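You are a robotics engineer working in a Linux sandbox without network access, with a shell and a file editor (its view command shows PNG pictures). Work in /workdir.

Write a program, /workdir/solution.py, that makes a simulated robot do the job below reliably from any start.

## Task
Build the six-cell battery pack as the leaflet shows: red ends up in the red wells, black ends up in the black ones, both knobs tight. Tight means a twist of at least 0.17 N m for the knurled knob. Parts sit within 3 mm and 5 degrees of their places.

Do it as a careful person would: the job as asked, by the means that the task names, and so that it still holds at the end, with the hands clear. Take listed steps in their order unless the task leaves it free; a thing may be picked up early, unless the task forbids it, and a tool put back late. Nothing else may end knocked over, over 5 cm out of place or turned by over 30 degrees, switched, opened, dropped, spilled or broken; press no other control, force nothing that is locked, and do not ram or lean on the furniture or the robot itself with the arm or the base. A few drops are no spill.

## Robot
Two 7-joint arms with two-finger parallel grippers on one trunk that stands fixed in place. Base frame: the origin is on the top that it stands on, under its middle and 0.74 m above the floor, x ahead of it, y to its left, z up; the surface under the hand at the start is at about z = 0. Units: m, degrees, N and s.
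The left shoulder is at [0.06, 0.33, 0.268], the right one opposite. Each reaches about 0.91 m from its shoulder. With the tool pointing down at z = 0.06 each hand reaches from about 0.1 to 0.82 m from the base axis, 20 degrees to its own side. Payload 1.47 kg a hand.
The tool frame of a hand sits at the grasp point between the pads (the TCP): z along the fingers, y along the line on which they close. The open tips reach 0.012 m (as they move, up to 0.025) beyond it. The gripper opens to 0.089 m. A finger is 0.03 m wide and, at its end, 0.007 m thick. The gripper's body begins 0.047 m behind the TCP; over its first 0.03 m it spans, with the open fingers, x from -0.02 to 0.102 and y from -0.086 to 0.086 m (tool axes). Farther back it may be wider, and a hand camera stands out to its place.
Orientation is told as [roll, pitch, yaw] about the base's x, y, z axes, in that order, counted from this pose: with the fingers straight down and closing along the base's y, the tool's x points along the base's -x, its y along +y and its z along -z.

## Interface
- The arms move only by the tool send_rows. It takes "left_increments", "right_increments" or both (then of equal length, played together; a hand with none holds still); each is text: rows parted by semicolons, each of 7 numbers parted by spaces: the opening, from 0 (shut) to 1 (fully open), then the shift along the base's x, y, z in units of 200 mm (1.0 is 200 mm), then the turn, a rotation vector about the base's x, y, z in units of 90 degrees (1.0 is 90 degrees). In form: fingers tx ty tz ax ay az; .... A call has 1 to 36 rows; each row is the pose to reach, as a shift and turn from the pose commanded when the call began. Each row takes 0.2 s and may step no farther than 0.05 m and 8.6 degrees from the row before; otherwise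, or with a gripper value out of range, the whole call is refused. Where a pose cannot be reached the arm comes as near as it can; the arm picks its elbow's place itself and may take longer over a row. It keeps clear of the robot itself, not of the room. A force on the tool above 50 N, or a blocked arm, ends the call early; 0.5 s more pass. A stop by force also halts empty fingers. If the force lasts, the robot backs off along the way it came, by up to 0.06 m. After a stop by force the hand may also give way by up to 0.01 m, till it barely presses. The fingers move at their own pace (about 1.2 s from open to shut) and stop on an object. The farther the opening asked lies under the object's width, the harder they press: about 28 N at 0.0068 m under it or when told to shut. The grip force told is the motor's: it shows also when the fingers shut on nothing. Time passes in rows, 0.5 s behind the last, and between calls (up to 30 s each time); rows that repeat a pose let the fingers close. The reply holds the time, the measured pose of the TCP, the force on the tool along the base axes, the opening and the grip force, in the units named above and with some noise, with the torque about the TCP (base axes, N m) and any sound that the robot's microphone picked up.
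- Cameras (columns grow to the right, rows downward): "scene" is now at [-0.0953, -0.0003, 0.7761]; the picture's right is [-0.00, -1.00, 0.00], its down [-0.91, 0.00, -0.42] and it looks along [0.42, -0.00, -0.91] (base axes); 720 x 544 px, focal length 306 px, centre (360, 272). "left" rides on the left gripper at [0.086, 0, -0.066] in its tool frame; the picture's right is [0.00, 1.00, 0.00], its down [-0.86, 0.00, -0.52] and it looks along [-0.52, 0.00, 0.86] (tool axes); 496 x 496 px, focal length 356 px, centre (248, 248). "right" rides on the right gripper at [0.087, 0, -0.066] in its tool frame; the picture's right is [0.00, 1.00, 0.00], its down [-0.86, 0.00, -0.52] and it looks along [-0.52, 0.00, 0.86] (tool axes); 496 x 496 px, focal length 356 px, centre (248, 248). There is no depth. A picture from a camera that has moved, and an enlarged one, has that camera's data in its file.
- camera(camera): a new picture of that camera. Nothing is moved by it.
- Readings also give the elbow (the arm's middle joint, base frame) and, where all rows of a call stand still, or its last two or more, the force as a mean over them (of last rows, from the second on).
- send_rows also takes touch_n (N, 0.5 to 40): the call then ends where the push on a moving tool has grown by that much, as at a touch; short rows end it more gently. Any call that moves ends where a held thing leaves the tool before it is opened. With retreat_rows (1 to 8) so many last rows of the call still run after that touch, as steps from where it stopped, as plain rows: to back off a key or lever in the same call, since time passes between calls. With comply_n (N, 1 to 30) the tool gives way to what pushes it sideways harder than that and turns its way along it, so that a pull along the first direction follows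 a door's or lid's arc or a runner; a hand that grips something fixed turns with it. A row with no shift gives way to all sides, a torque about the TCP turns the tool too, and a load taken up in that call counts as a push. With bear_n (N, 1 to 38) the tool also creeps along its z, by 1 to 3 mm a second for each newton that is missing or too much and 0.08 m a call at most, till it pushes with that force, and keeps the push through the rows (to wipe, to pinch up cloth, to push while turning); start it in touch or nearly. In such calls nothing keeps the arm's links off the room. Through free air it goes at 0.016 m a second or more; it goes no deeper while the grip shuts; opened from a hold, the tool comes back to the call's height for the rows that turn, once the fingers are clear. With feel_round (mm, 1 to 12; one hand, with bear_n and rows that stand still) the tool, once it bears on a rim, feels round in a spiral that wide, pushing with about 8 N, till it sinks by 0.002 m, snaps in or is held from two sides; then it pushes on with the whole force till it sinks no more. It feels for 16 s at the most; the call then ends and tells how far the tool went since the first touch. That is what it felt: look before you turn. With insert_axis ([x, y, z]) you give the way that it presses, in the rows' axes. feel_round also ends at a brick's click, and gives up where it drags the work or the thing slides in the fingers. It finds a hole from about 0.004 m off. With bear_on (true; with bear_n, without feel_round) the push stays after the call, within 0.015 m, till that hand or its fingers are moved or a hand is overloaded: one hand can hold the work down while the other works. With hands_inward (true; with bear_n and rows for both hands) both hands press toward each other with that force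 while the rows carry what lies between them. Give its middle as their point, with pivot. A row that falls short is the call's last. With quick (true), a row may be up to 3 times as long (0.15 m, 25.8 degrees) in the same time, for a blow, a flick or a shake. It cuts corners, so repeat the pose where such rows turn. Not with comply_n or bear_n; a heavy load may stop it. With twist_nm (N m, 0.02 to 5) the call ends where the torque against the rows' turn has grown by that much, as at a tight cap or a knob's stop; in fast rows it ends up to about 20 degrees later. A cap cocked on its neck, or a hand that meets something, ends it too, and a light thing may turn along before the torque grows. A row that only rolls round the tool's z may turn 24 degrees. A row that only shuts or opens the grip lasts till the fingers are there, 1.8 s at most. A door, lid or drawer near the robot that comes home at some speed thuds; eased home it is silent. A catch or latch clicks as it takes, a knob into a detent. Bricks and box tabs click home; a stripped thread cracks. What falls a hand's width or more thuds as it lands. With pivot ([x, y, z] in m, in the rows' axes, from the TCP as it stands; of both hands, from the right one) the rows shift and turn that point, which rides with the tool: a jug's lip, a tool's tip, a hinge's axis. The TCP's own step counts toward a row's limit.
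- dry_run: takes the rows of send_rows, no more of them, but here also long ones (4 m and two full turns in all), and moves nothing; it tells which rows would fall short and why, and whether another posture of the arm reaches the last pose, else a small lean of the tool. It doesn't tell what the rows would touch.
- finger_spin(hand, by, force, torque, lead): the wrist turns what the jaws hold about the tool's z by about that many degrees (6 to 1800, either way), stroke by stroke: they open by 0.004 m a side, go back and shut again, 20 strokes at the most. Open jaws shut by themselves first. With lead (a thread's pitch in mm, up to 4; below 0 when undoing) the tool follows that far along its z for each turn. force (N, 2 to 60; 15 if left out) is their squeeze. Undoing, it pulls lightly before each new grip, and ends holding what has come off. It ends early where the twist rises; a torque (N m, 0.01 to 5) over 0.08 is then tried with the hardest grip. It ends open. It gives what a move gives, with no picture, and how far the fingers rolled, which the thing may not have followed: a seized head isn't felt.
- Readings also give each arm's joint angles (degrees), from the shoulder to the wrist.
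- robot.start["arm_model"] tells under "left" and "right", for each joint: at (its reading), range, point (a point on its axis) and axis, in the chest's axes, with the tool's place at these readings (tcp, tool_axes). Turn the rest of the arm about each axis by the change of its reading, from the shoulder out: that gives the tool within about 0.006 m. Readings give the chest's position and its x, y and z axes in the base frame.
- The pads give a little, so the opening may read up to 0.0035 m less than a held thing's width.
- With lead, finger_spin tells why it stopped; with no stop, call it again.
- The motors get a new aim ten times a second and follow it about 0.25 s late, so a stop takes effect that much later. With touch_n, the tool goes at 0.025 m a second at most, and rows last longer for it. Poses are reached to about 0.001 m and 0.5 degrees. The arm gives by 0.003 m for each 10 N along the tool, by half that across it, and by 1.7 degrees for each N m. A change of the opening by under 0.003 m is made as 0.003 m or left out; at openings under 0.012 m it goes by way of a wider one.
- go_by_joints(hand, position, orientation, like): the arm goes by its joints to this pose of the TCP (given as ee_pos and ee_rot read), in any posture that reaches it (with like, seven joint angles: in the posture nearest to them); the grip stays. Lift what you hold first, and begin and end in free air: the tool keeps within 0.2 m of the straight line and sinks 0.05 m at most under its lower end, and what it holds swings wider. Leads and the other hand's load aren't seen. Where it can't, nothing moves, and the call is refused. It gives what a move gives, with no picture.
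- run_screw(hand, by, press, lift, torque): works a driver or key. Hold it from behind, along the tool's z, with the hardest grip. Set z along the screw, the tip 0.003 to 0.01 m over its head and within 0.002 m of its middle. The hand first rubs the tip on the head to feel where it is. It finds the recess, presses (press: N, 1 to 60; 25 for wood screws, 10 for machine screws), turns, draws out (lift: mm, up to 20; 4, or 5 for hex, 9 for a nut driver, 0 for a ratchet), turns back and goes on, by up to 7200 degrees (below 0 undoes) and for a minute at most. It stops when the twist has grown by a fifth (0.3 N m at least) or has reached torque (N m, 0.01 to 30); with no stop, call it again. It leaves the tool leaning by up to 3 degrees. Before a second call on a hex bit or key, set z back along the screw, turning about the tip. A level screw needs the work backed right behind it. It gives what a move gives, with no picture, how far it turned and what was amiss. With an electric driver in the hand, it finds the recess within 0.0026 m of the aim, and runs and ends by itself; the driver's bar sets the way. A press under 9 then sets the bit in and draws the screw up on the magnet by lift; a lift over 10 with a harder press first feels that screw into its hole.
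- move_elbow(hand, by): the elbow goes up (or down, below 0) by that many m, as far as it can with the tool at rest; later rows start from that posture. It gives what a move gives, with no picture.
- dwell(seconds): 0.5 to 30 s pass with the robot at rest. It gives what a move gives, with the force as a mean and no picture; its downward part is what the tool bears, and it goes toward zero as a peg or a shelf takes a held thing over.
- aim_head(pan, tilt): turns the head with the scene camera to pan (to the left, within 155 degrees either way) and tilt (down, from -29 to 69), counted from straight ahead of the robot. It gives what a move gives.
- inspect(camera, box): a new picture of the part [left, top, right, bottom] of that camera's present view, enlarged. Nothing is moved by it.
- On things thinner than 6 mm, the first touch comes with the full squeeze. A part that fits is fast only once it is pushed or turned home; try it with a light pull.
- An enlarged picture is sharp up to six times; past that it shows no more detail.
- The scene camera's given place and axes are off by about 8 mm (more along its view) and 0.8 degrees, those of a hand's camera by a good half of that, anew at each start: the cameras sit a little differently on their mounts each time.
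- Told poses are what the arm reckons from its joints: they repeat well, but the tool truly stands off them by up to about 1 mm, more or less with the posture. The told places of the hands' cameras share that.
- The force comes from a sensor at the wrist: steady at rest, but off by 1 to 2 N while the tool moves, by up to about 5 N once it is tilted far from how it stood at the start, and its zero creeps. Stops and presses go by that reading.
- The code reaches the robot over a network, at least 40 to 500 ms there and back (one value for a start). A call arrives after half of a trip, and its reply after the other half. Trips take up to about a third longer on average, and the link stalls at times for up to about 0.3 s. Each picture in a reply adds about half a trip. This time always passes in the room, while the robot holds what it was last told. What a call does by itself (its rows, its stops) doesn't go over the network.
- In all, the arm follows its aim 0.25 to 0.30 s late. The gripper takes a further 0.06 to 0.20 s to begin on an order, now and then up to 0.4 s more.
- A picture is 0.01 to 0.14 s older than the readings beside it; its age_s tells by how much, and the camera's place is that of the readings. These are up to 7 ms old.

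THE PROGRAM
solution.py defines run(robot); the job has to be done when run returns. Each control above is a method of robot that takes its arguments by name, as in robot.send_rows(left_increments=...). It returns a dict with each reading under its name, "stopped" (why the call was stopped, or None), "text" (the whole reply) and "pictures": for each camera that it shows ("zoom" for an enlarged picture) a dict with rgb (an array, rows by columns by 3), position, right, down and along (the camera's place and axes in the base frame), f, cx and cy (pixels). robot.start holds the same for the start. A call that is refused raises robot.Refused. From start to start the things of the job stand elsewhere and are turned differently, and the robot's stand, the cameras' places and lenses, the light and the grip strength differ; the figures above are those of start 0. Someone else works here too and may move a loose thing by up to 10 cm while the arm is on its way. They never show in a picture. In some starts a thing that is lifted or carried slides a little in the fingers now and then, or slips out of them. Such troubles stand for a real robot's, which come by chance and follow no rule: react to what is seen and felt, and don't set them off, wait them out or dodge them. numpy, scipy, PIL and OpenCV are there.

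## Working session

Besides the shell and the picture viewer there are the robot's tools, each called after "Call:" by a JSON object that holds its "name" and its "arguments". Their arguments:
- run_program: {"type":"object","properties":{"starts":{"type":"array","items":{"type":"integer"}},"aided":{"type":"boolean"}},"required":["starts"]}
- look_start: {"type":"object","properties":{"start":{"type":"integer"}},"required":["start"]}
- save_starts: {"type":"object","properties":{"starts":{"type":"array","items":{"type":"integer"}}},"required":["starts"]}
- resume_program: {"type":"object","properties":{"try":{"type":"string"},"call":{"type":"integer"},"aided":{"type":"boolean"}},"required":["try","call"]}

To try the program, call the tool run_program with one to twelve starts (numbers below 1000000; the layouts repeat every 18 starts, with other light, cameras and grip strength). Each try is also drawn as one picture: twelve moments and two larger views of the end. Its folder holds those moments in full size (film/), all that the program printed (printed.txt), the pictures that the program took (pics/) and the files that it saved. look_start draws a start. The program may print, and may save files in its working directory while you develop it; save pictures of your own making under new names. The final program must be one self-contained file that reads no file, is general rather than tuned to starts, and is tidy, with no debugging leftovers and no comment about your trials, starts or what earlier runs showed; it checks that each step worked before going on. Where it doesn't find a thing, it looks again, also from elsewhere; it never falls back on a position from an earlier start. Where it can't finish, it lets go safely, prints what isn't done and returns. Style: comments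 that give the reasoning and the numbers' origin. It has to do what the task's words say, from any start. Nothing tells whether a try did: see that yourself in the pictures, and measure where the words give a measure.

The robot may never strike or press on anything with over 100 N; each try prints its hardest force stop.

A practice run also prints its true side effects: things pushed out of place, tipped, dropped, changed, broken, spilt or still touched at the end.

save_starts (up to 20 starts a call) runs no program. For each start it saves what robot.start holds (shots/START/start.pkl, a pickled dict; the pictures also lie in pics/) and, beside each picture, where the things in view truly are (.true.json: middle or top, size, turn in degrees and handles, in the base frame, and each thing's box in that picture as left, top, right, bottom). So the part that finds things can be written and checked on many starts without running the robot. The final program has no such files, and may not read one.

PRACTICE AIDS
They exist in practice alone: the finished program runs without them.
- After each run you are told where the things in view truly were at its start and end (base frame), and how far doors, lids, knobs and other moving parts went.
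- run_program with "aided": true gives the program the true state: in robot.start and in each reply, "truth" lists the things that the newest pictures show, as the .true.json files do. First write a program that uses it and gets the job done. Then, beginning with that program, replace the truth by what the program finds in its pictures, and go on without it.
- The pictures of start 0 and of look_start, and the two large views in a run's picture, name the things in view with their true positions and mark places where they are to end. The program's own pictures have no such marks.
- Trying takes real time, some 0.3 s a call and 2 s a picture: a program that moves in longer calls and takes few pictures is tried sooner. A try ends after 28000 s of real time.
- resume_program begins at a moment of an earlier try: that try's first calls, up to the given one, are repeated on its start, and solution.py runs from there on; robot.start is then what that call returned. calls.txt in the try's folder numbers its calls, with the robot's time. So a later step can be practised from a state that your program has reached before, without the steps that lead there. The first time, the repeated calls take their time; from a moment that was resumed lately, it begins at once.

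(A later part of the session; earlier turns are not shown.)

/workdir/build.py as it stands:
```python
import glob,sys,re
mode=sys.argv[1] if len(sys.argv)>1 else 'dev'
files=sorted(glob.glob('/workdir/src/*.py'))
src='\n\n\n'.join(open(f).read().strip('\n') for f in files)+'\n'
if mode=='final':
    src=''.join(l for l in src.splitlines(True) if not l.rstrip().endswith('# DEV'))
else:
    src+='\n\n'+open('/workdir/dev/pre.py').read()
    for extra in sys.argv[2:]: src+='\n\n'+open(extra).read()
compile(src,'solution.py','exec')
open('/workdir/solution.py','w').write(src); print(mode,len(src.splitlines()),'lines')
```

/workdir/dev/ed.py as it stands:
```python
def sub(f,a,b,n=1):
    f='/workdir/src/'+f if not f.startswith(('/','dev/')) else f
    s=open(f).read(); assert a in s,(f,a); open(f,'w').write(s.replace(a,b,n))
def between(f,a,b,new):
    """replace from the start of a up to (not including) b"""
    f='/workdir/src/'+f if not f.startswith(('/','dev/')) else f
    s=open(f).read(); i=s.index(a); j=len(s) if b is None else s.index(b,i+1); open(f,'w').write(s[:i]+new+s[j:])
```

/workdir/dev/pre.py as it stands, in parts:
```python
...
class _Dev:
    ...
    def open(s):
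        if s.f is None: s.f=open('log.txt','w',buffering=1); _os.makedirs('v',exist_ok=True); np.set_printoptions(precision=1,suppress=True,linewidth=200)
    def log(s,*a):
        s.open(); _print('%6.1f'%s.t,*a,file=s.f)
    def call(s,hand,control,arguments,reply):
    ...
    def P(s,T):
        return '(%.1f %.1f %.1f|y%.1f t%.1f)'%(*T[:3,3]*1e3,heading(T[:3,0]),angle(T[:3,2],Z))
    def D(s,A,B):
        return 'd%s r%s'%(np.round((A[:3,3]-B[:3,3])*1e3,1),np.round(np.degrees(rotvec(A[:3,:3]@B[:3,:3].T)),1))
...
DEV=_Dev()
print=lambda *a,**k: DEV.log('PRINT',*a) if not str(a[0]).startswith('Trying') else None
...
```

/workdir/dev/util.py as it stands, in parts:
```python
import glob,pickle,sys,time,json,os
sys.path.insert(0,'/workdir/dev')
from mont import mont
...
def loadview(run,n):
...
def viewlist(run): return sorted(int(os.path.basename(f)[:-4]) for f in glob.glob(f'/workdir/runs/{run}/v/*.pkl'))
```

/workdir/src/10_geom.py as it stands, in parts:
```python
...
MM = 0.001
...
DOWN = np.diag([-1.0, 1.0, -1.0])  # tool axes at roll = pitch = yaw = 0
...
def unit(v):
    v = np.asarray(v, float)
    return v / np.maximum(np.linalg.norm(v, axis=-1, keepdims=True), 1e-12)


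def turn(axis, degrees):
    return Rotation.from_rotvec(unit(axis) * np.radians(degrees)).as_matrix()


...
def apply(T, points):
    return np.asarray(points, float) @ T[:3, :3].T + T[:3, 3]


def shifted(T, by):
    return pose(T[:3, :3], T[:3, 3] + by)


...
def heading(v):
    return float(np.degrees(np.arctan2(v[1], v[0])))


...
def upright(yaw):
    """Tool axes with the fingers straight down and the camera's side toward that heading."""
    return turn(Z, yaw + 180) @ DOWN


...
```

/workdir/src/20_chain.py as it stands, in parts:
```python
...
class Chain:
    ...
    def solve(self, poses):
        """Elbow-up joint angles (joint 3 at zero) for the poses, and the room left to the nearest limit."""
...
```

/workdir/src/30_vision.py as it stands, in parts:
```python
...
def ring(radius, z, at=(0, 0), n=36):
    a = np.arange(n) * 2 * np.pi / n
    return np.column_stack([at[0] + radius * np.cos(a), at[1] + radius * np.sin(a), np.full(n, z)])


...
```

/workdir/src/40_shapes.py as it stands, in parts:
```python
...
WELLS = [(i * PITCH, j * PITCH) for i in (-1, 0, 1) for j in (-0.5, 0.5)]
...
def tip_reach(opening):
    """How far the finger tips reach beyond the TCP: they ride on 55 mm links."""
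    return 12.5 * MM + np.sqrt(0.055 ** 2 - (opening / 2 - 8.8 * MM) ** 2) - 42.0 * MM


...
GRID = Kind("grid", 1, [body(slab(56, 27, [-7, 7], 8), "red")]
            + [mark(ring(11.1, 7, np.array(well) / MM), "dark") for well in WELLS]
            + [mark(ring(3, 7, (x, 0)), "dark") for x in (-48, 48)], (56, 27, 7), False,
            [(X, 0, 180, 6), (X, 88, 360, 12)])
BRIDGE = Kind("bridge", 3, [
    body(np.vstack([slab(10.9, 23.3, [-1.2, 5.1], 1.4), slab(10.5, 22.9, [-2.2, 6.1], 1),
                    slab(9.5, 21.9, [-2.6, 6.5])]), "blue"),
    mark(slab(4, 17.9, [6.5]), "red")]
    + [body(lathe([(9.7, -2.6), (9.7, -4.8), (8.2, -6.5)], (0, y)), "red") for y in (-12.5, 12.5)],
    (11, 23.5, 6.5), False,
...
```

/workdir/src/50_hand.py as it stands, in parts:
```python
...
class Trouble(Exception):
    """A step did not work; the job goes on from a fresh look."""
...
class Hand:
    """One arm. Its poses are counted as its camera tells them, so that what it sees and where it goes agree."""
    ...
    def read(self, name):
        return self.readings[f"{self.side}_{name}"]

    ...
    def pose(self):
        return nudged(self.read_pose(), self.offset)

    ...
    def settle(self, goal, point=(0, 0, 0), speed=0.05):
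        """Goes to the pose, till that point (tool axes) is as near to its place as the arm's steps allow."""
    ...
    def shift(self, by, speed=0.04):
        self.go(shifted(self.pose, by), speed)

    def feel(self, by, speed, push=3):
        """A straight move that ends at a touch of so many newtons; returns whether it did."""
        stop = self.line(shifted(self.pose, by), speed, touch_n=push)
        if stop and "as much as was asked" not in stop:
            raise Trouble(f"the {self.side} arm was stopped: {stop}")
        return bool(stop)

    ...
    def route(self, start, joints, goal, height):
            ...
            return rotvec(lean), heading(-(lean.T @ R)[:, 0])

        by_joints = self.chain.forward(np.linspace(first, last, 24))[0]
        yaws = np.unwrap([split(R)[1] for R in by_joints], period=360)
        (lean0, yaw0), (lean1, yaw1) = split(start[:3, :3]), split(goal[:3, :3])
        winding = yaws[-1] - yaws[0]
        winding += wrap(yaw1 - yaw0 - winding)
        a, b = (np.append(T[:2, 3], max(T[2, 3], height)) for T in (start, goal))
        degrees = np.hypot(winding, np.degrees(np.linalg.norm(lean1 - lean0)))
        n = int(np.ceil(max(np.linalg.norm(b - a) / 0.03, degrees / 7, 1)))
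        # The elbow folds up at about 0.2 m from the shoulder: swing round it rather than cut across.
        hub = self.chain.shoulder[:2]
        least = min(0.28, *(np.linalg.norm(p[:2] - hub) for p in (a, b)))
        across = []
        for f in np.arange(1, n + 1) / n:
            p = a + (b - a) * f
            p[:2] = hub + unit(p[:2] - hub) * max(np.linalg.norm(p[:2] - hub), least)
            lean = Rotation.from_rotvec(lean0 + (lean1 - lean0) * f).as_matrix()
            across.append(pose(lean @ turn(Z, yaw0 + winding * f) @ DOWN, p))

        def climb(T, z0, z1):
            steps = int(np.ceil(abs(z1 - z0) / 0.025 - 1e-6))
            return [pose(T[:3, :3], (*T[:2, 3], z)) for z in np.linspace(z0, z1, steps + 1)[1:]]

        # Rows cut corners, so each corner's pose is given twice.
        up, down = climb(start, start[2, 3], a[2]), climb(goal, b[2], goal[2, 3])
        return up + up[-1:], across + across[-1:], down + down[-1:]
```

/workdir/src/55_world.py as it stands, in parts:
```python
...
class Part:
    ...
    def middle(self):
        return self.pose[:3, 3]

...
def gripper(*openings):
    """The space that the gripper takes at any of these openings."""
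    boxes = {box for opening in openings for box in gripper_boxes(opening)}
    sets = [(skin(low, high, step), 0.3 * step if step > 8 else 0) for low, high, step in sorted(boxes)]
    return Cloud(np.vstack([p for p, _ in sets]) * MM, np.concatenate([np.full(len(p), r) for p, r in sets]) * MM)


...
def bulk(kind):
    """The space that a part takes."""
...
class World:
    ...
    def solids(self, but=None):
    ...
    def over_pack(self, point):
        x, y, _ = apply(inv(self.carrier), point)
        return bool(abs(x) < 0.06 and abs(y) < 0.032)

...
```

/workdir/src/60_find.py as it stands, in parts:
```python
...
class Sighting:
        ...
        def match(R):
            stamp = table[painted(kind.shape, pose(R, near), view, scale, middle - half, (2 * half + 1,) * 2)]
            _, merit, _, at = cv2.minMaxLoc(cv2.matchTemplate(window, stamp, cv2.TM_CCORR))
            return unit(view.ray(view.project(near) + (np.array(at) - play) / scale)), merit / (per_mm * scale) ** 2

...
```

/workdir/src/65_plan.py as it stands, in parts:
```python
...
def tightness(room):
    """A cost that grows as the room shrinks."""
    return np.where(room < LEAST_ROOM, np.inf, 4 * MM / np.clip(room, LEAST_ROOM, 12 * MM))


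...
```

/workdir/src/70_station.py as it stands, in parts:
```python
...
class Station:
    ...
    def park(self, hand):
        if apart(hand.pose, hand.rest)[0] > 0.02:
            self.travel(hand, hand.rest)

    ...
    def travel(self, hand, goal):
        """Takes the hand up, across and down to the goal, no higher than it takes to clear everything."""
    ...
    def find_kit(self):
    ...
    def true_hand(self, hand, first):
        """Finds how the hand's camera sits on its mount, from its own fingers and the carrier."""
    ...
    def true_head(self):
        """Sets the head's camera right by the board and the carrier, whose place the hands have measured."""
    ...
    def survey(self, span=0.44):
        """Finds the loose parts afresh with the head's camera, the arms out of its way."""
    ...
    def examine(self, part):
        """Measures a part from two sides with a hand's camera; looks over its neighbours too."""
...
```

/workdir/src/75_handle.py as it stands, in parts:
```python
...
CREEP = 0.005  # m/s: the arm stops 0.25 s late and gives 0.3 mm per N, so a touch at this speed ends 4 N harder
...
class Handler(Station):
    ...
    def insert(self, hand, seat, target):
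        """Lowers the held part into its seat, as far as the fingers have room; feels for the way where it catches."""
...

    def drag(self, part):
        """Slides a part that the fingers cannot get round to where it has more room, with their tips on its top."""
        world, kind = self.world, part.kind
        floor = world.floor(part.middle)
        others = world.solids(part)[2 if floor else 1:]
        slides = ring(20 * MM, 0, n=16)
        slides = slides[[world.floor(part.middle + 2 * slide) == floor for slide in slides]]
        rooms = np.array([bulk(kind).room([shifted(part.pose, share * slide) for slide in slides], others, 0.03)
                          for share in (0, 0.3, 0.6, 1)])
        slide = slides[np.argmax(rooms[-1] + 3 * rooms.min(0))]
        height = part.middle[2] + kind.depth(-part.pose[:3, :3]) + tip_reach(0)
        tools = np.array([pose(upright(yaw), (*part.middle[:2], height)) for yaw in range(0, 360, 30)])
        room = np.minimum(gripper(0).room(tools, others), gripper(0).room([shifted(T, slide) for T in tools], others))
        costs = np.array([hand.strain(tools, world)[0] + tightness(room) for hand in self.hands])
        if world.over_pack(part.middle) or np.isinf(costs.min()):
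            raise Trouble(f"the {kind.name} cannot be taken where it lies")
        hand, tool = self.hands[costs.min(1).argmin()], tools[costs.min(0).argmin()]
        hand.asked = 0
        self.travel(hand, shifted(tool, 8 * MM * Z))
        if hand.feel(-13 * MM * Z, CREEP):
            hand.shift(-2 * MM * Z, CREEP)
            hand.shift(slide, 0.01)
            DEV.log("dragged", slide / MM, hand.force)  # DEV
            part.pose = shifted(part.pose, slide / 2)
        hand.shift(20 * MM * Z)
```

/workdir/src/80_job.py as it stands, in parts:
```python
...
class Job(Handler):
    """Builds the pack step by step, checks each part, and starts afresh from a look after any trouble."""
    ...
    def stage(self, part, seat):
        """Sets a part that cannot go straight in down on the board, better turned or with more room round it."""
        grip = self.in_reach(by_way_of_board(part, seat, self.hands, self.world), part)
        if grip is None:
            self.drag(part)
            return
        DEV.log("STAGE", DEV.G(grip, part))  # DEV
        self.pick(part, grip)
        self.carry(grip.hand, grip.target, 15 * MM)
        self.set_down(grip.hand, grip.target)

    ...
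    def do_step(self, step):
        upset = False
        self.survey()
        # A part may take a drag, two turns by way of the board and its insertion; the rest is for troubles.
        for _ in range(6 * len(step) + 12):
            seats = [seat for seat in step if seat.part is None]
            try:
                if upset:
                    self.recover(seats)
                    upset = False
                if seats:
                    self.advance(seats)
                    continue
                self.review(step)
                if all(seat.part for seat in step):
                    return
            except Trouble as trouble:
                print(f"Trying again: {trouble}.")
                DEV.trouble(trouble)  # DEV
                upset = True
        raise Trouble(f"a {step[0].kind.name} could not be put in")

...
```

```bash
cd /workdir && grep -vE "^ *[0-9.]+     \.|confirm|held|carrier d|miss |peck|hole|review" runs/014_start7/log.txt | cut -c1-180 | sed -n 4,70p
```

```text
  74.2 head (267.9 -34.2 29.4|y-89.3 t0.3) 0.8945518453427065
  74.2 survey co(251.1 -180.4 22.9|y-89.9 t0.0) gr(380.3 -182.0 18.2|y95.3 t0.0) ce(355.0 211.4 47.2|y-0.8 t180.0) ce(355.1 151.2 47.0|y2.1 t180.0) ce(377.1 -9.1 46.9|y3.3 t0.0) ce
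  92.3 examined cell (377.0 -9.3 47.5|y-1.6 t0.0) 0.85 was (377.1 -9.1 46.9|y3.3 t0.0)
  92.3 DIRECT cell r c2.5 w21 gap6 at[ 0.  0. 40.] lean+0/+0 yaw59 -> (257 -4 t0) lean+0/+0 yaw61
 128.3 DONE the cell in well 1 (-25.1 -12.4 12.9|y90.0 t0.4)
 147.0 examined cell (256.3 181.4 47.8|y1.7 t0.0) 0.79 was (255.8 182.2 47.0|y1.2 t0.0)
 153.1 DIRECT cell r c4.1 w21 gap6 at[ 0.  0. 40.] lean+0/+0 yaw75 -> (282 -29 t0) lean+0/+0 yaw118
 198.8 DONE the cell in well 4 (-0.2 12.5 13.0|y134.9 t0.9)
 214.2 examined cell (189.7 315.9 10.7|y179.7 t90.0) 0.94 was (188.9 317.2 9.8|y179.5 t89.3)
 226.1 TROUBLE the cell cannot be taken where it lies
 226.1 survey co(251.1 -180.4 22.9|y-89.9 t0.0) gr(380.4 -182.0 18.2|y95.3 t0.0) ce(355.0 211.4 47.2|y-0.5 t180.0) ce(355.1 151.2 47.0|y1.7 t180.0) ce(284.9 116.0 47.4|y-2.4 t180.0
 240.4 examined cell (189.6 316.0 10.7|y179.7 t90.1) 0.93 was (188.9 317.2 9.5|y179.6 t89.7)
 240.4 STAGE cell l c13.3 w21 gap3 at[ 4. -0. 50.] lean+56/+14 yaw-66 -> (349 30 t0) lean-30/+0 yaw-87
 281.8 set down at d[-0.4  0.1  0.5] r[ 0.4 -0.2 -0. ]
 293.0 examined cell (349.8 30.9 47.7|y179.7 t0.0) 0.83 was (349.5 30.8 47.5|y180.0 t0.4)
 300.5 DIRECT cell r c5.3 w21 gap6 at[ 0.  0. 49.] lean+0/+0 yaw59 -> (257 -54 t0) lean+0/+0 yaw120
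 339.2 DONE the cell in well 5 (24.8 -12.2 13.0|y-30.0 t0.3)
 353.7 survey co(251.1 -180.4 22.8|y-89.9 t0.0) gr(380.4 -182.0 18.2|y95.3 t0.0) ce(355.0 211.5 47.2|y-0.3 t180.0) ce(355.1 151.2 47.0|y0.6 t180.0) ce(284.9 116.0 47.4|y-0.1 t180.0
 367.9 examined cell (355.2 150.7 47.3|y0.5 t180.0) 0.85 was (355.1 151.2 47.0|y0.6 t180.0)
 367.9 DIRECT cell l c5.9 w21 gap6 at[ 0.  0. 49.] lean+0/+0 yaw45 -> (282 -4 t180) lean+0/+0 yaw-90
 406.4 DONE the cell in well 2 (-24.9 12.8 13.3|y-45.1 t179.8)
 415.5 examined cell (355.2 210.6 47.3|y-1.1 t180.0) 0.85 was (355.2 210.5 47.3|y-0.1 t180.0)
 415.5 DIRECT cell l c6.2 w21 gap6 at[ 0.  0. 49.] lean+0/+0 yaw74 -> (257 -29 t180) lean+0/+0 yaw-88
 454.2 DONE the cell in well 3 (-0.1 -12.4 13.6|y-75.0 t179.7)
 461.6 examined cell (285.0 115.6 47.2|y-0.9 t180.0) 0.89 was (284.9 116.0 47.4|y-0.1 t180.0)
 461.6 DIRECT cell l c6.2 w21 gap6 at[ 0.  0. 49.] lean+0/+0 yaw59 -> (282 -54 t180) lean+0/+0 yaw-89
 503.8 DONE the cell in well 6 (25.3 12.6 13.3|y-60.1 t179.5)
 518.5 survey co(251.1 -180.4 22.8|y-90.0 t0.0) gr(380.3 -182.0 18.2|y95.3 t0.0) br(165.3 -160.3 9.7|y173.2 t53.9) br(393.7 -304.2 17.8|y161.2 t0.0) kn(247.0 103.0 19.1|y-3.2 t0.0)
 532.6 examined grid (380.2 -181.7 19.2|y95.3 t0.0) 0.90 was (380.3 -182.0 18.2|y95.3 t0.0)
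 551.0 dragged [-20.   0.   0.] [ 3.  -0.2  4.6]
 560.3 examined grid (380.2 -181.6 19.3|y95.4 t0.0) 0.89 was (370.2 -181.7 19.2|y95.3 t0.0)
 578.9 dragged [-20.   0.   0.] [ 2.8 -1.1  4.6]
 588.2 examined grid (380.1 -181.7 19.3|y95.3 t0.0) 0.88 was (370.2 -181.6 19.3|y95.4 t0.0)
 606.5 dragged [-20.   0.   0.] [ 2.8 -1.3  4.4]
 616.0 examined grid (380.1 -181.5 19.0|y95.4 t0.0) 0.89 was (370.1 -181.7 19.3|y95.3 t0.0)
 634.6 dragged [-20.   0.   0.] [ 2.5 -0.5  4.2]
 644.0 examined grid (380.1 -181.7 19.2|y95.3 t0.0) 0.89 was (370.1 -181.5 19.0|y95.4 t0.0)
 662.6 dragged [-20.   0.   0.] [ 2.7 -1.1  4.6]
 672.0 examined grid (380.0 -181.7 19.4|y95.3 t0.0) 0.88 was (370.1 -181.7 19.2|y95.3 t0.0)
 690.6 dragged [-20.   0.   0.] [ 2.4 -1.7  4.3]
 699.7 examined grid (380.0 -181.7 19.1|y95.3 t0.0) 0.89 was (370.0 -181.7 19.4|y95.3 t0.0)
 718.1 dragged [-20.   0.   0.] [ 2.5 -0.8  4.6]
 727.4 examined grid (380.0 -181.5 19.1|y95.3 t0.0) 0.89 was (370.0 -181.7 19.1|y95.3 t0.0)
 745.8 dragged [-20.   0.   0.] [ 2.2 -1.2  4.5]
 755.1 examined grid (379.9 -181.8 19.1|y95.3 t0.0) 0.89 was (370.0 -181.5 19.1|y95.3 t0.0)
 773.8 dragged [-20.   0.   0.] [ 3.  -0.7  4.7]
 783.7 examined grid (379.9 -181.7 19.3|y95.3 t0.0) 0.92 was (369.9 -181.8 19.1|y95.3 t0.0)
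 801.2 dragged [-20.   0.   0.] [2.8 0.3 4.4]
 810.6 examined grid (379.7 -181.6 19.1|y95.3 t0.0) 0.89 was (369.9 -181.7 19.3|y95.3 t0.0)
 829.2 dragged [-20.   0.   0.] [ 3.  -0.7  4.9]
 838.5 examined grid (379.6 -181.7 19.2|y95.3 t0.0) 0.89 was (369.7 -181.6 19.1|y95.3 t0.0)
 856.9 dragged [-20.   0.   0.] [ 3.  -1.1  4.7]
 866.8 examined grid (379.5 -181.6 19.2|y95.3 t0.0) 0.93 was (369.6 -181.7 19.2|y95.3 t0.0)
 884.0 dragged [-20.   0.   0.] [ 2.7 -0.9  4.6]
 894.0 examined grid (379.5 -181.6 19.2|y95.3 t0.0) 0.92 was (369.5 -181.6 19.2|y95.3 t0.0)
 911.5 dragged [-20.   0.   0.] [ 2.7 -1.2  4.5]
 920.8 examined grid (379.3 -181.5 19.2|y95.3 t0.0) 0.89 was (369.5 -181.6 19.2|y95.3 t0.0)
 939.2 dragged [-20.   0.   0.] [ 2.8 -0.6  4.2]
 948.5 examined grid (379.3 -181.5 19.2|y95.3 t0.0) 0.89 was (369.3 -181.5 19.2|y95.3 t0.0)
 966.6 dragged [-20.   0.   0.] [ 2.7 -0.8  4. ]
 976.4 examined grid (379.3 -181.5 19.3|y95.2 t0.0) 0.92 was (369.3 -181.5 19.2|y95.3 t0.0)
 994.1 dragged [-20.   0.   0.] [ 3.1 -0.2  4.5]
1003.7 examined grid (379.3 -181.6 19.3|y95.2 t0.0) 0.92 was (369.3 -181.5 19.3|y95.2 t0.0)
1021.4 dragged [-20.   0.   0.] [ 2.7 -1.2  4.2]
1023.1 PRINT Stopped: a grid could not be put in.
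1023.1 GAVE UP a grid could not be put in
1029.0 PRINT Not done: the grid, bridge 1, bridge 2, bridge 3, the cover, knob 1, knob 2
```

```bash
cd /workdir && awk '$1>=198 && $1<=282' runs/014_start7/log.txt | cut -c1-330
```

```text
 198.8     .87 r send_rows x7  (281.9 -29.2 122.4|y118.5 t179.8) op 26.0 g 0 F [0.4 0.2 0.1] M [-2.  6. -2.] q [ 28 -10  26 146   6  43 -70] e0.56 
 198.8     .88 view right
 198.8 confirm d[-0.   0.2  0. ] r[-0.7 -0.7 -0.1] 0.80
 198.8 DONE the cell in well 4 (-0.2 12.5 13.0|y134.9 t0.9)
 206.0     .89 r send_rows x28  (280.1 -730.0 300.4|y-44.8 t179.9) op 26.0 g 0 F [0.3 0.3 0.2] M [-5.  6. -1.] q [-37  -5 -23 110  -2  74 -15] e0.56 
 210.1     .90 l send_rows x16  (288.4 317.5 220.1|y0.1 t179.8) op 88.9 g 0 F [ 0.1 -0.1  0. ] M [2. 2. 0.] q [-15 -54  15 158  12  75  -9] e0.48 
 210.1     .91 view left
 214.2     .92 l send_rows x14  (189.4 416.8 220.5|y90.1 t179.9) op 88.9 g 0 F [ 0.1 -0.4  0.2] M [6. 0. 1.] q [-51 -75  12 165  11  90  42] e0.39 
 214.2     .93 view left
 214.2 examined cell (189.7 315.9 10.7|y179.7 t90.0) 0.94 was (188.9 317.2 9.8|y179.5 t89.3)
 214.2     .94 dry left hand would fall short: row 8, 9 (row 8: the arm would meet the robot's body; short by 0.06 m and 0.0 degrees; another posture of the arm reaches the last pose)
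 214.2     .95 dry left hand would fall short: row 8, 9 (row 8: the arm would meet the robot's body; short by 0.063 m and 0.0 degrees; another posture of the arm reaches the last pose)
 214.2     .96 dry left hand would fall short: row 8 (row 8: the arm would meet the robot's body; short by 0.047 m and 0.0 degrees; another posture of the arm reaches the last pose)
 214.2     .97 dry left hand would fall short: row 8, 9 (row 8: the arm would meet the robot's body; short by 0.064 m and 0.0 degrees; another posture of the arm reaches the last pose)
 214.2     .98 dry left hand would fall short: row 8, 9 (row 8: the arm would meet the robot's body; short by 0.101 m and 0.0 degrees; another posture of the arm reaches the last pose)
 214.2     .99 dry left hand would fall short: row 8, 9 (row 8: the arm would meet the robot's body; short by 0.089 m and 0.0 degrees; another posture of the arm reaches the last pose)
 226.1     .100 l send_rows x13  (280.5 730.1 300.3|y45.1 t179.7) op 88.9 g 0 F [ 0.4  0.  -0.2] M [0. 6. 1.] q [-50  -5 -10 110  -1  74 -16] e0.56 
 226.1     .101 dry right hand would fall short: row 9, 10, 11, 12, 13 (row 9: the arm would meet the other arm; short by 0.075 m and 10.0 degrees; another posture of the arm reaches the last pose)
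 226.1     .102 dry right hand would fall short: row 9, 10, 11, 12 (row 9: the arm would meet the other arm; short by 0.075 m and 10.0 degrees; another posture of the arm reaches the last pose)
 226.1     .103 dry right hand would fall short: row 9, 10, 11, 12 (row 9: the arm would meet the other arm; short by 0.064 m and 3.0 degrees; another posture of the arm reaches the last pose)
 226.1     .104 dry right hand would fall short: row 9, 10, 11, 12 (row 9: the arm would meet the other arm; short by 0.064 m and 3.0 degrees; another posture of the arm reaches the last pose)
 226.1     .105 dry right hand would fall short: row 10, 11, 12, 13 (row 10: the arm would meet the other arm; short by 0.083 m and 11.0 degrees; another posture of the arm reaches the last pose)
 226.1     .106 dry right hand would fall short: row 10, 11, 12, 13, 14 (row 10: the arm would meet the other arm; short by 0.083 m and 11.0 degrees; another posture of the arm reaches the last pose)
 226.1 TROUBLE the cell cannot be taken where it lies
 226.1     .107 view scene
 226.1 hole 0.98
 226.1     .108 view scene
 226.1 hole 1.01
 226.1     .109 view scene
 226.1 survey co(251.1 -180.4 22.9|y-89.9 t0.0) gr(380.4 -182.0 18.2|y95.3 t0.0) ce(355.0 211.4 47.2|y-0.5 t180.0) ce(355.1 151.2 47.0|y1.7 t180.0) ce(284.9 116.0 47.4|y-2.4 t180.0) br(165.3 -160.4 9.7|y173.2 t53.9) br(393.8 -304.2 17.7|y161.1 t0.0) kn(247.0 103.1 19.1|y-1.3 t0.0) ce(188.9 317.2 9.5|y179.6 t89.7) kn(138.7 232.6 
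 236.1     .110 l send_rows x14  (275.0 366.9 219.9|y30.2 t179.8) op 88.9 g 0 F [ 0.4 -0.1  0. ] M [2. 6. 0.] q [-30 -57  16 159  14  77   6] e0.47 
 236.1     .111 view left
 240.4     .112 l send_rows x14  (239.1 230.5 219.9|y-59.8 t179.7) op 88.9 g 0 F [0.2 0.2 0.1] M [-3.  3.  0.] q [  9 -61  16 161  14  79 -46] e0.45 
 240.4     .113 view left
 240.4 examined cell (189.6 316.0 10.7|y179.7 t90.1) 0.93 was (188.9 317.2 9.5|y179.6 t89.7)
 240.4     .114 dry left hand would fall short: row 4, 5 (row 4: the arm would meet the robot's body; short by 0.062 m and 0.0 degrees; another posture of the arm reaches the last pose)
 240.4     .115 dry left hand would fall short: row 4, 5 (row 4: the arm would meet the robot's body; short by 0.065 m and 0.0 degrees; another posture of the arm reaches the last pose)
 240.4 STAGE cell l c13.3 w21 gap3 at[ 4. -0. 50.] lean+56/+14 yaw-66 -> (349 30 t0) lean-30/+0 yaw-87
 249.5     .117 l send_rows x21  (201.8 361.6 179.4|y-67.0 t118.9) op 27.3 g 0 F [-1.5 -0.8 -0.2] M [ -2. -11.  16.] q [  18  -53  -74  155   -3   91 -106] e0.46 
 255.5     .118 l send_rows x6 {'touch_n': 5} (201.4 361.9 57.3|y-66.0 t119.0) op 27.3 g 0 F [-1.4 -0.7  0.3] M [  4. -10.  15.] q [  40  -47 -106  156  -16   72 -114] e0.46 
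 255.5     .119 view left
 255.5 confirm d[-0.1 -0.  -0.2] r[ 0.3  0.2 -0. ] 0.94
 257.2     .120 l send_rows x2  (201.2 360.9 56.5|y-65.9 t119.0) op 27.3 g 0 F [-1.4 -0.7  0.1] M [  2. -10.  17.] q [  40  -47 -107  156  -16   71 -114] e0.46 
 258.6     .121 l send_rows x2  (202.4 360.8 56.6|y-65.9 t119.0) op 27.3 g 0 F [-1.4 -0.6 -0.2] M [-3. -9. 16.] q [  40  -47 -107  156  -16   71 -114] e0.45 
 261.4     .122 l send_rows x10 {'touch_n': 3.5} (195.9 360.9 31.4|y-65.9 t119.0) op 27.3 g 0 F [-1.2 -0.8  0. ] M [ 0. -9. 13.] q [  44  -49 -114  156  -20   68 -115] e0.44 
 262.7     .123 l send_rows x2  (194.9 362.1 31.5|y-65.9 t119.0) op 27.3 g 0 F [-1.1 -0.9 -0.1] M [ 0. -9. 12.] q [  44  -49 -114  156  -20   68 -115] e0.45 
 264.7     .124 l send_rows x3  (194.9 362.1 31.5|y-65.9 t119.0) op 21.1 g 29 F [-1.3 -0.9 -0.1] M [-2. -9. 15.] q [  44  -49 -114  156  -20   68 -115] e0.45 
 266.5     .125 l send_rows x5  (201.7 361.7 56.0|y-65.9 t119.0) op 21.1 g 28 F [-1.3 -0.6 -0.7] M [  1. -11.  15.] q [  40  -48 -107  156  -16   71 -114] e0.45 
 266.5     .126 view left
 266.5 held d[-0.1 -0.2  0.1] r[ 0.2  0.1 -0.1] 0.93 | loose d[-0.2 -0.2  0.3] r[ 0.2  0.2 -0.1] 0.92
 272.2     .127 l send_rows x21  (351.1 8.7 190.1|y-86.9 t149.9) op 21.1 g 28 F [ 0.7  0.4 -1. ] M [-2.  9.  4.] q [ 42  16  16 103 -18  89 -24] e0.54 
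 276.6     .128 l send_rows x5 {'touch_n': 5} (350.9 9.4 108.3|y-87.3 t150.0) op 21.1 g 28 F [ 0.7  0.1 -0.9] M [-1.  9.  5.] q [ 42  22  16 109 -21  78 -20] e0.52 
 276.6     .129 view left
 276.6 held d[-0.1 -0.  -0.1] r[-0.  -0.2  0. ] 0.78 | loose d[ 0.1 -0.  -0.4] r[-0.  -0.5  0. ] 0.81
 281.8     .130 l send_rows x22 {'touch_n': 2.5} (350.3 8.9 93.6|y-87.2 t149.9) op 21.1 g 28 F [ 1.   0.2 -0.1] M [ 4. 17.  7.] q [ 42  24  15 109 -21  76 -19] e0.52 stopped in row 19 (left hand): TOUCH
 281.8 set down at d[-0.4  0.1  0.5] r[ 0.4 -0.2 -0. ]
```

View /workdir/shots/7/pics/000_scene.png

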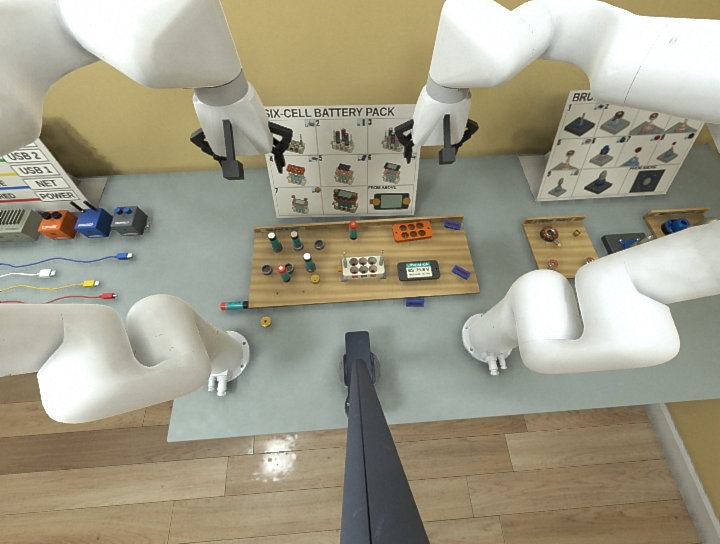

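```bash
cd /workdir && cat dev/plan.py; python3 -c "
import pickle
s=pickle.load(open('shots/7/start.pkl','rb'))
print(s['arm_model']['left']['range'],s['arm_model']['right']['range'])"
```

```text
from util import *
class R:
    Refused=Exception
def setup(r):
    V=[loadview(r,n) for n in viewlist(r)]; w=V[-1].world; w.loose=[]
    W={cam:white_of([v for v in V if v.cam==cam][-1 if cam=='scene' else 1],w.carrier) for cam in('scene','left','right')}
    for v in V: v.white=W[v.cam]
    for v in [v for v in V if v.cam=='scene'][-2:]: spot(v,w,0.44)
    L=[l.split() for l in open(f'runs/{r}/log.txt') if 'LOOK' in l]
    for a,b in zip(L,L[1:]):
        if a[3:]!=b[3:]: continue
        c=np.array(a[4:7],float); kind=KIND[a[3]]; vs=[[v for v in V if v.n==int(x[2])][0] for x in(a,b)]
        old=min(w.all(kind),key=lambda p:np.linalg.norm(p.middle-c)); old=old if np.linalg.norm(old.middle-c)<0.02 else None
        p=identify(kind,[Sighting(v,w,old) for v in vs],c,0.02,w,old)
        if old: w.loose.remove(old)
        w.loose.append(p); p.exact=True
    rb=R(); rb.start=pickle.load(open('shots/%d/start.pkl'%(int(r.split('start')[1])%18),'rb'))
    return w,[Hand(rb,s,dict(rb.start)) for s in('left','right')]
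def desc(g,p):
    T=p.pose@g.tool; Q=g.target@g.tool
    ln=lambda T:'%+d/%+d'%(np.degrees(np.arcsin(T[2,0])),np.degrees(np.arcsin(T[2,1])))
    return '%s c%.1f w%d gap%d lean%s yaw%d -> (%d %d t%d) lean%s yaw%d'%(g.hand.side[0],g.cost,g.width/MM,(g.opening-g.width)/2/MM+.5,ln(T),heading(T[:3,0]),*g.target[:2,3]/MM,angle(g.target[:3,2],Z),ln(Q),heading(Q[:3,0]))
if __name__=='__main__':
  S={CELL:Seat('c',CELL,WELLS[0],13,22),GRID:Seat('g',GRID,(0,0),44,39),BRIDGE:Seat('b',BRIDGE,(0,0),55.5,2),COVER:Seat('v',COVER,(0,0),67,14),KNOB:Seat('k',KNOB,POSTS[0],78.5,4)}
  for r in sys.argv[1:]:
    w,hands=setup(r); print(r)
    for kind in (CELL,GRID,BRIDGE,COVER,KNOB):
        for p in w.all(kind):
            if not hasattr(p,'exact'): continue
            seat=Seat('c',CELL,WELLS[1],14,21,True) if kind is CELL and p.tilt>170 else S[kind]
            t=time.process_time(); g=straight_in(p,seat,hands,w); tag='direct'
            if not g: g=list(itertools.islice(by_way_of_board(p,seat,hands,w),1)); tag='STAGE'
            if tag=='STAGE' or 5<p.tilt<170 or len(sys.argv)<3: print('  ',kind.name,DEV.P(p.pose),tag,desc(g[0],p) if g else 'NONE','%.1fs'%(time.process_time()-t))
        w.loose=[p for p in w.loose if p.kind is not kind]
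[[-175.0, 175.0], [-116.0, 118.0], [-175.0, 175.0], [-3.0, 181.0], [-175.0, 175.0], [-95.0, 178.0], [-175.0, 175.0]] [[-175.0, 175.0], [-116.0, 118.0], [-175.0, 175.0], [-3.0, 181.0], [-175.0, 175.0], [-95.0, 178.0], [-175.0, 175.0]]
```

```bash
cd /workdir && tail -qn1 runs/014_*/log.txt; nproc; grep -vE "^ *[0-9.]+     \.|confirm|held|carrier d|miss |peck|hole|review|UNDO|REDO|survey" runs/014_start10/log.txt | cut -c1-150 | sed -n 24,75p
```

```text
1193.5 END cpu 77 real 1419
1368.5 END cpu 51 real 1913
1029.0 END cpu 68 real 1298
1304.9 END cpu 48 real 1821
2
 363.4 DIRECT grid r c4.1 w54 gap6 at[55.  0. 20.] lean+0/+0 yaw89 -> (320 20 t0) lean+0/+0 yaw90
 395.2 press [ 0.  -0.3  0. ] [ 2.  9. -2.]
 399.3 DONE the grid (-0.1 1.0 44.5|y179.8 t0.5)
 432.6 examined bridge (256.9 -16.7 18.3|y132.6 t0.0) 0.87 was (257.2 -17.1 17.3|y132.5 t0.0)
 432.6 DIRECT bridge l c5.9 w22 gap6 at[-23.   0.  26.] lean+0/+0 yaw-137 -> (320 45 t0) lean+0/+0 yaw0
 459.8 DONE bridge 1 (-24.6 0.3 53.9|y0.1 t0.7)
 475.3 examined bridge (356.6 -253.2 17.9|y80.4 t0.0) 0.95 was (357.4 -253.8 17.4|y80.3 t0.0)
 475.3 DIRECT bridge r c4.9 w47 gap6 at[ 8.  0. 24.] lean+0/+0 yaw-99 -> (320 20 t0) lean+0/+0 yaw90
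 506.9 DONE bridge 2 (-0.8 -0.2 53.8|y-0.0 t0.6)
 514.2 examined bridge (212.9 -212.5 10.7|y4.9 t90.0) 0.91 was (213.2 -213.5 10.7|y173.3 t90.0)
 522.3 STAGE bridge l c7.3 w47 gap6 at[ 8.  0. 20.] lean-10/+0 yaw-2 -> (400 -79 t89) lean-10/+0 yaw-60
 557.3 set down at d[0.4 0.7 0.6] r[-0.3 -0.1 -0.2]
 567.3 examined bridge (401.2 -78.6 23.0|y-69.4 t90.0) 0.92 was (401.2 -79.0 23.5|y-78.6 t90.3)
 576.9 STAGE bridge r c3.8 w13 gap6 at[ 0.  0. 27.] lean+0/+0 yaw29 -> (400 -79 t89) lean+0/+0 yaw0
 603.1 set down at d[ 0.6  0.1 -0.3] r[ 0.1 -0.1 -0.2]
 613.5 examined bridge (401.6 -79.4 22.7|y-94.0 t90.0) 0.88 was (401.5 -79.6 22.6|y64.8 t89.9)
 621.9 STAGE bridge l c17.4 w47 gap6 at[-8.  0. 25.] lean+0/+0 yaw89 -> (420 -39 t24) lean+66/+0 yaw60
 649.6 set down at d[ 0.5 -0.5 -0.3] r[ 0.3 -0.2 -0.2]
 670.1 examined bridge (419.8 -43.3 18.3|y59.7 t0.0) 0.96 was (421.2 -40.1 20.9|y59.8 t23.7)
 670.1 DIRECT bridge r c6.7 w47 gap3 at[-4.  0. 24.] lean+0/+0 yaw59 -> (320 -4 t0) lean+0/+0 yaw-89
 699.8 DONE bridge 3 (25.0 0.6 54.2|y0.1 t0.4)
 732.7 examined cover (300.7 -130.0 24.9|y-90.0 t0.0) 0.98 was (302.0 -130.8 22.4|y-89.9 t0.0)
 732.7 DIRECT cover r c4.5 w53 gap6 at[28.  0. 22.] lean+0/+0 yaw89 -> (320 20 t0) lean+0/+0 yaw90
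 760.6 DONE the cover (-0.4 0.9 65.3|y-0.2 t0.2)
 783.1 examined knob (427.7 313.5 18.6|y0.5 t0.0) 0.98 was (427.6 314.4 18.7|y0.6 t0.0)
 783.1 DIRECT knob l c5.5 w24 gap6 at[ 0.  0. 22.] lean+0/+0 yaw44 -> (320 68 t0) lean+0/+0 yaw74
 806.5 stud (0, 0, 0) d[0.8 0.4 5.7] r[ 0.1  0.1 -0.1] [-0.4  1.1  2.8]
 816.0 turned 294 [-2.2 -0.4  0.5] None
 817.4 pull 5.4
 970.9 DONE knob 1 (-47.8 -0.3 77.8|y120.1 t0.6)
 976.3 examined knob (223.0 229.7 13.5|y-94.8 t44.8) 0.88 was (224.8 232.4 6.5|y-1.3 t0.0)
 982.8 STAGE knob r c10.7 w24 gap6 at[12. -0. 22.] lean+0/+0 yaw0 -> (361 -159 t11) lean-32/+0 yaw67
 993.2 TROUBLE the knob has moved
1009.8 examined knob (184.5 301.6 6.1|y-2.2 t0.0) 0.99 was (182.1 301.0 12.5|y158.3 t87.2)
1018.6 STAGE knob r c10.7 w24 gap6 at[-0. -0. 24.] lean+10/+0 yaw120 -> (400 -79 t0) lean+10/+0 yaw92
1055.1 set down at d[-0.5  0.2 -0.7] r[ 0.3 -0.3 -0.1]
1064.6 examined knob (400.2 -78.7 18.5|y-31.3 t0.0) 0.97 was (400.3 -79.4 17.8|y-30.1 t0.4)
1064.6 DIRECT knob r c5.3 w24 gap6 at[ 0.  0. 22.] lean+0/+0 yaw0 -> (320 -27 t0) lean+0/+0 yaw121
1088.7 stud (0, 0, 0) d[-0.2 -0.9  5. ] r[0.2 0.  0.1] [-0.3 -0.6  3.1]
1096.4 turned 231.0 [2.1 0.1 0. ] None
1097.7 pull 4.7
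1246.2 DONE knob 2 (48.2 0.2 77.3|y179.9 t0.6)
1368.5 PRINT The pack is built and both knobs are tight.
1368.5 END cpu 51 real 1913
```

```bash
cd /workdir && cat dev/ed.py dev/show.py; python3 - <<'E'
import re,collections
for r in ('8','10'):
    L=open(f'runs/014_start{r}/log.txt').read().splitlines()
    t0=0; T=collections.Counter(); N=collections.Counter()
    for l in L:
        m=re.match(r' *([\d.]+)     \.\d+ (\w) (\w+) x(\d+) (\{[^}]*\})?',l)
        if m:
            t=float(m[1]); k=m[3]+(m[5] or '')[:16]+(' short' if int(m[4])<=3 and m[3]=='send_rows' else ''); T[k]+=t-t0; N[k]+=1; t0=t
        elif ' view ' in l: N['view']+=1
    print({k:(N[k],round(T[k])) for k in N})
E
```

```text
def sub(f,a,b,n=1):
    f='/workdir/src/'+f if not f.startswith(('/','dev/')) else f
    s=open(f).read(); assert a in s,(f,a); open(f,'w').write(s.replace(a,b,n))
def between(f,a,b,new):
    """replace from the start of a up to (not including) b"""
    f='/workdir/src/'+f if not f.startswith(('/','dev/')) else f
    s=open(f).read(); i=s.index(a); j=len(s) if b is None else s.index(b,i+1); open(f,'w').write(s[:i]+new+s[j:])
from util import *
run=sys.argv[1]; ns=[int(i) for i in sys.argv[2].split(',')]
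mont([loadview(run,n).rgb.astype(np.uint8) for n in ns],'/tmp/v.png',int(sys.argv[3]) if len(sys.argv)>3 else 3,ns,int(sys.argv[4]) if len(sys.argv)>4 else None)
{'send_rows': (146, 636), 'view': (159, 0), 'send_rows short': (122, 171), "send_rows{'touch_n': 5} short": (18, 26), "send_rows{'touch_n': 3.5}": (22, 58), "send_rows{'touch_n': 3}": (14, 52), "send_rows{'touch_n': 5}": (9, 29), "send_rows{'touch_n': 2.5}": (1, 4), "finger_spin{'hand': 'left',": (7, 312), "finger_spin{'hand': 'right'": (1, 16)}
{'send_rows': (163, 662), 'view': (169, 0), 'send_rows short': (146, 182), "send_rows{'touch_n': 5} short": (18, 24), "send_rows{'touch_n': 3.5}": (24, 59), "send_rows{'touch_n': 5}": (16, 56), "send_rows{'touch_n': 3}": (15, 50), "send_rows{'touch_n': 2.5}": (4, 17), "finger_spin{'hand': 'left',": (4, 161), "finger_spin{'hand': 'right'": (4, 156)}
```

```bash
cd /workdir && cp -r src /tmp/src_bak2 && cat > /tmp/e1.py <<'E'
import sys; sys.path.insert(0,'/workdir/dev')
from ed import *
between('50_hand.py','''        degrees = np.hypot(winding,''','''        def climb(''','''        degrees = np.hypot(winding, np.degrees(np.linalg.norm(lean1 - lean0)))
        # The elbow folds up at about 0.2 m from the shoulder: swing round it rather than cut across.
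        hub, shares = self.chain.shoulder[:2], np.linspace(0, 1, 101)
        path = a + (b - a) * shares[:, None]
        radii = np.linalg.norm(path[:, :2] - hub, axis=1, keepdims=True)
        path[:, :2] = hub + unit(path[:, :2] - hub) * np.maximum(radii, min(0.28, radii[0, 0], radii[-1, 0]))
        # Rows of 30 mm and 7 degrees at the most.
        rows = np.append(0, np.cumsum(np.maximum(np.linalg.norm(np.diff(path, axis=0), axis=1) / 0.03, degrees / 700)))
        across = []
        for f in np.interp(np.linspace(0, rows[-1], int(rows[-1]) + 2)[1:], rows, shares):
            lean = Rotation.from_rotvec(lean0 + (lean1 - lean0) * f).as_matrix()
            across.append(pose(lean @ turn(Z, yaw0 + winding * f) @ DOWN, [np.interp(f, shares, p) for p in path.T]))

''')
between('75_handle.py','    def drag(self, part):',None,'''    def nudge(self, part):
        """Pushes a part that the fingers cannot get round to where it has more room, with a corner of their tips."""
        plan = push_plan(part, self.hands, self.world)
        if plan is None:
            raise Trouble(f"the {part.kind.name} cannot be taken where it lies")
        hand, tool, slide = plan
        hand.asked = 0
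        self.travel(hand, shifted(tool, 15 * MM * Z))
        hand.settle(shifted(tool, 15 * MM * Z))
        if not hand.feel(-15 * MM * Z, CREEP):
            hand.feel(slide, 0.01, 4)
            DEV.log("nudged", slide / MM, hand.force)  # DEV
            part.pose = shifted(part.pose, 0.8 * slide)
        hand.shift(20 * MM * Z)
''')
s=open('/workdir/src/65_plan.py').read()
s+='''

def push_plan(part, hands, world):
    """The hand, its first pose and the shift with which to push the part to more room; None if there is no way.

    The shut fingers lean by 40 degrees, so that one corner of their tips dips 5 mm under the part's top:
    behind the part, or into one of the grid's holes.
    """
    kind, floor = part.kind, world.floor(part.middle)
    others = world.solids(part)
    points, corner = apply(part.pose, kind.points), np.array([-15.75 * MM, 0, tip_reach(0)])
    plans = []
    for way in ring(1, 0, n=12) if not world.over_pack(part.middle) else ():
        slide = 25 * MM * way
        starts = [part.middle + way * (((points - part.middle) @ way).min() - 10 * MM)]
        if kind is GRID and part.tilt < 10:
            starts = apply(part.pose, [(*well, 0) for well in WELLS])
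        rooms = bulk(kind).room([shifted(part.pose, share * slide) for share in (0, 0.3, 0.6, 1)],
                                others[2 if floor else 1:], 0.03)
        if world.floor(part.middle + 1.5 * slide) != floor or rooms.min() < rooms[0] - MM:
            continue
        for start, side in itertools.product(starts, (90, -90)):
            R = upright(heading(way) + side) @ turn(Y, 40)
            tool = pose(R, np.append(start[:2], points[:, 2].max() - 5 * MM) - R @ corner)
            room = gripper(0).room([shifted(tool, share * slide) for share in (0, 0.5, 1)], others).min()
            askew = abs(np.cross(start - part.middle, way)[2])
            plans.append((tightness(room) - rooms[-1] / (3 * MM) + askew / (10 * MM), tool, slide))
    options = [(cost + strain, hand, tool, slide) for hand in hands if plans
               for (cost, tool, slide), strain in zip(plans, hand.strain(np.array([p[1] for p in plans]), world)[0])]
    cost, *plan = min(options, key=lambda option: option[0], default=[np.inf])
    return plan if np.isfinite(cost) else None
'''
open('/workdir/src/65_plan.py','w').write(s)
sub('80_job.py','self.drag(part)','self.nudge(part)')
sub('80_job.py','may take a drag','may take a push')
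E
python3 /tmp/e1.py
cat > /tmp/t1.py <<'E'
import sys; sys.path.insert(0,'/workdir/dev')
from plan import *
r='014_start7'
v=[loadview(r,n) for n in viewlist(r)[-3:]][-1]; w=v.world
rb=R(); rb.start=pickle.load(open('shots/7/start.pkl','rb')); hands=[Hand(rb,s,dict(rb.start)) for s in('left','right')]
for p in w.loose:
    t=time.time(); pl=push_plan(p,hands,w)
    print(p.kind.name,DEV.P(p.pose),pl and (pl[0].side,DEV.P(pl[1]),pl[1][:3,0],pl[2]),time.time()-t)
E
export OMP_NUM_THREADS=1; python3 /tmp/t1.py
```

```text
cover (251.1 -180.4 22.8|y-90.0 t0.0) ('left', '(214.2 -176.5 51.9|y-90.0 t140.0)', array([-0.   , -0.766,  0.643]), array([0.025, 0.   , 0.   ])) 0.031133413314819336
bridge (165.3 -160.3 9.7|y173.2 t53.9) ('left', '(186.7 -156.5 46.1|y-90.0 t140.0)', array([-0.   , -0.766,  0.643]), array([-0.025,  0.   ,  0.   ])) 0.05176401138305664
bridge (393.7 -304.2 17.8|y161.2 t0.0) None 0.047080278396606445
knob (247.0 103.0 19.1|y-3.2 t0.0) ('right', '(250.9 125.4 49.7|y180.0 t140.0)', array([-0.766,  0.   ,  0.643]), array([-0.   , -0.025,  0.   ])) 0.03860163688659668
knob (138.6 232.6 12.5|y138.9 t90.6) ('right', '(157.6 239.0 49.0|y120.0 t140.0)', array([-0.383,  0.663,  0.643]), array([-0.022, -0.012,  0.   ])) 0.04480242729187012
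bridge (239.5 -297.4 17.6|y141.3 t0.0) ('right', '(272.0 -301.3 48.2|y90.0 t140.0)', array([0.   , 0.766, 0.643]), array([-0.025,  0.   ,  0.   ])) 0.05223488807678223
grid (369.3 -181.5 19.3|y95.2 t0.0) ('right', '(381.8 -184.3 50.4|y90.0 t140.0)', array([0.   , 0.766, 0.643]), array([-0.025,  0.   ,  0.   ])) 0.16261625289916992
```

```bash
cd /workdir && python3 - <<'E'
import sys; sys.path.insert(0,'/workdir/dev')
from ed import *
sub('65_plan.py','rooms.min() < rooms[0] - MM:','rooms.min() < min(rooms[0], 5 * MM) - MM:')
E
cat > dev/exp_elbow.py <<'E'
def _run(robot):
    j=Job(robot); j.find_kit()
    for h in j.hands: j.true_hand(h,h is j.hands[0])
    j.true_head(); j.survey(); w=j.world
    g=j.examine([p for p in w.loose if p.kind is GRID][0])
    j.nudge(g); g=j.examine(g)
    k=j.examine([p for p in w.loose if p.kind is BRIDGE and p.tilt<5 and p.middle[0]<0.3][0])
    j.nudge(k); k=j.examine(k)
    h=j.hands[0]
    for rep in range(2):
        for yaw,pt in ((-120,(0.3,0.1)),(100,(0.3,0.1)),(100,(0.36,-0.15)),(-120,(0.36,-0.15)),(-120,(0.3,0.25)),(90,(0.3,0.25))):
            j.travel(h,pose(upright(yaw),(*pt,0.2)))
        if rep==0:
            T=h.pose; DEV.log('want',h.chain.solve(T)[0]); r=h.call('move_elbow',hand=h.side,by=0.2); DEV.log(DEV.D(h.pose,T),r['text'][:200])
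            T=h.pose; r=h.call('move_elbow',hand=h.side,by=0.2); DEV.log(DEV.D(h.pose,T),r['text'][:200])
    j.park(h); T=h.pose; q=h.chain.solve(T)[0][0]; DEV.log('want',q)
    r=h.call('go_by_joints',hand=h.side,position=h.read('ee_pos'),orientation=h.read('ee_rot'),like=[float(v) for v in q]); DEV.log(DEV.D(h.pose,T),r['text'][:200])
    h.shift(0.01*Z)
E
python3 build.py dev dev/exp_elbow.py
```

```text
dev 2143 lines
```

Call:
{"name": "run_program", "arguments": {"starts": [7], "aided": true}}

```text
start 7: the program ran to its end; ended at 152 s after 62 calls; force stops 0; side effects: none; picture: runs/015_start7/film.png
truly, at the start (base frame, m): round cell middle [0.256, 0.181, 0.047], turned 35.0 degrees; round cell middle [0.189, 0.315, 0.01], turned 0.0 degrees; round cell middle [0.285, 0.115, 0.047], turned 10.0 degrees; round cell middle [0.355, 0.21, 0.047], turned 60.0 degrees; round cell middle [0.355, 0.15, 0.047], turned 110.0 degrees; round cell middle [0.377, -0.01, 0.047], turned 138.0 degrees; cell grid middle [0.38, -0.182, 0.019], turned -85.0 degrees; contact bridge middle [0.165, -0.16, 0.011], turned -6.0 degrees; contact bridge middle [0.239, -0.297, 0.018], turned -39.0 degrees; contact bridge middle [0.393, -0.304, 0.018], turned -19.0 degrees; pack cover middle [0.25, -0.18, 0.025], turned -90.0 degrees; knurled knob middle [0.14, 0.232, 0.007], turned -110.0 degrees; knurled knob middle [0.247, 0.102, 0.019], turned 6.0 degrees; pack leaflet middle [0.553, 0.006, 0.133], turned -93.0 degrees; pack kit board middle [0.3, -0.03, 0.017], turned -90.0 degrees; cell carrier middle [0.27, -0.023, 0.063], turned -90.0 degrees
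truly, at the end (base frame, m): round cell middle [0.256, 0.181, 0.047], turned 35.0 degrees; round cell middle [0.189, 0.315, 0.01], turned 0.0 degrees; round cell middle [0.285, 0.115, 0.047], turned 10.0 degrees; round cell middle [0.355, 0.21, 0.047], turned 60.0 degrees; round cell middle [0.355, 0.15, 0.047], turned 110.0 degrees; round cell middle [0.377, -0.01, 0.047], turned 138.0 degrees; cell grid middle [0.359, -0.183, 0.019], turned -84.0 degrees; contact bridge middle [0.165, -0.16, 0.011], turned -6.0 degrees; contact bridge middle [0.3, -0.282, 0.018], turned -37.0 degrees; contact bridge middle [0.393, -0.304, 0.018], turned -19.0 degrees; pack cover middle [0.25, -0.18, 0.025], turned -90.0 degrees; knurled knob middle [0.14, 0.232, 0.007], turned -110.0 degrees; knurled knob middle [0.247, 0.102, 0.019], turned 6.0 degrees; ball bearing middle [0.245, -0.555, 0.023], turned -90.0 degrees; cell carrier middle [0.27, -0.023, 0.063], turned -90.0 degrees; pack kit board middle [0.3, -0.03, 0.017], turned -90.0 degrees
```

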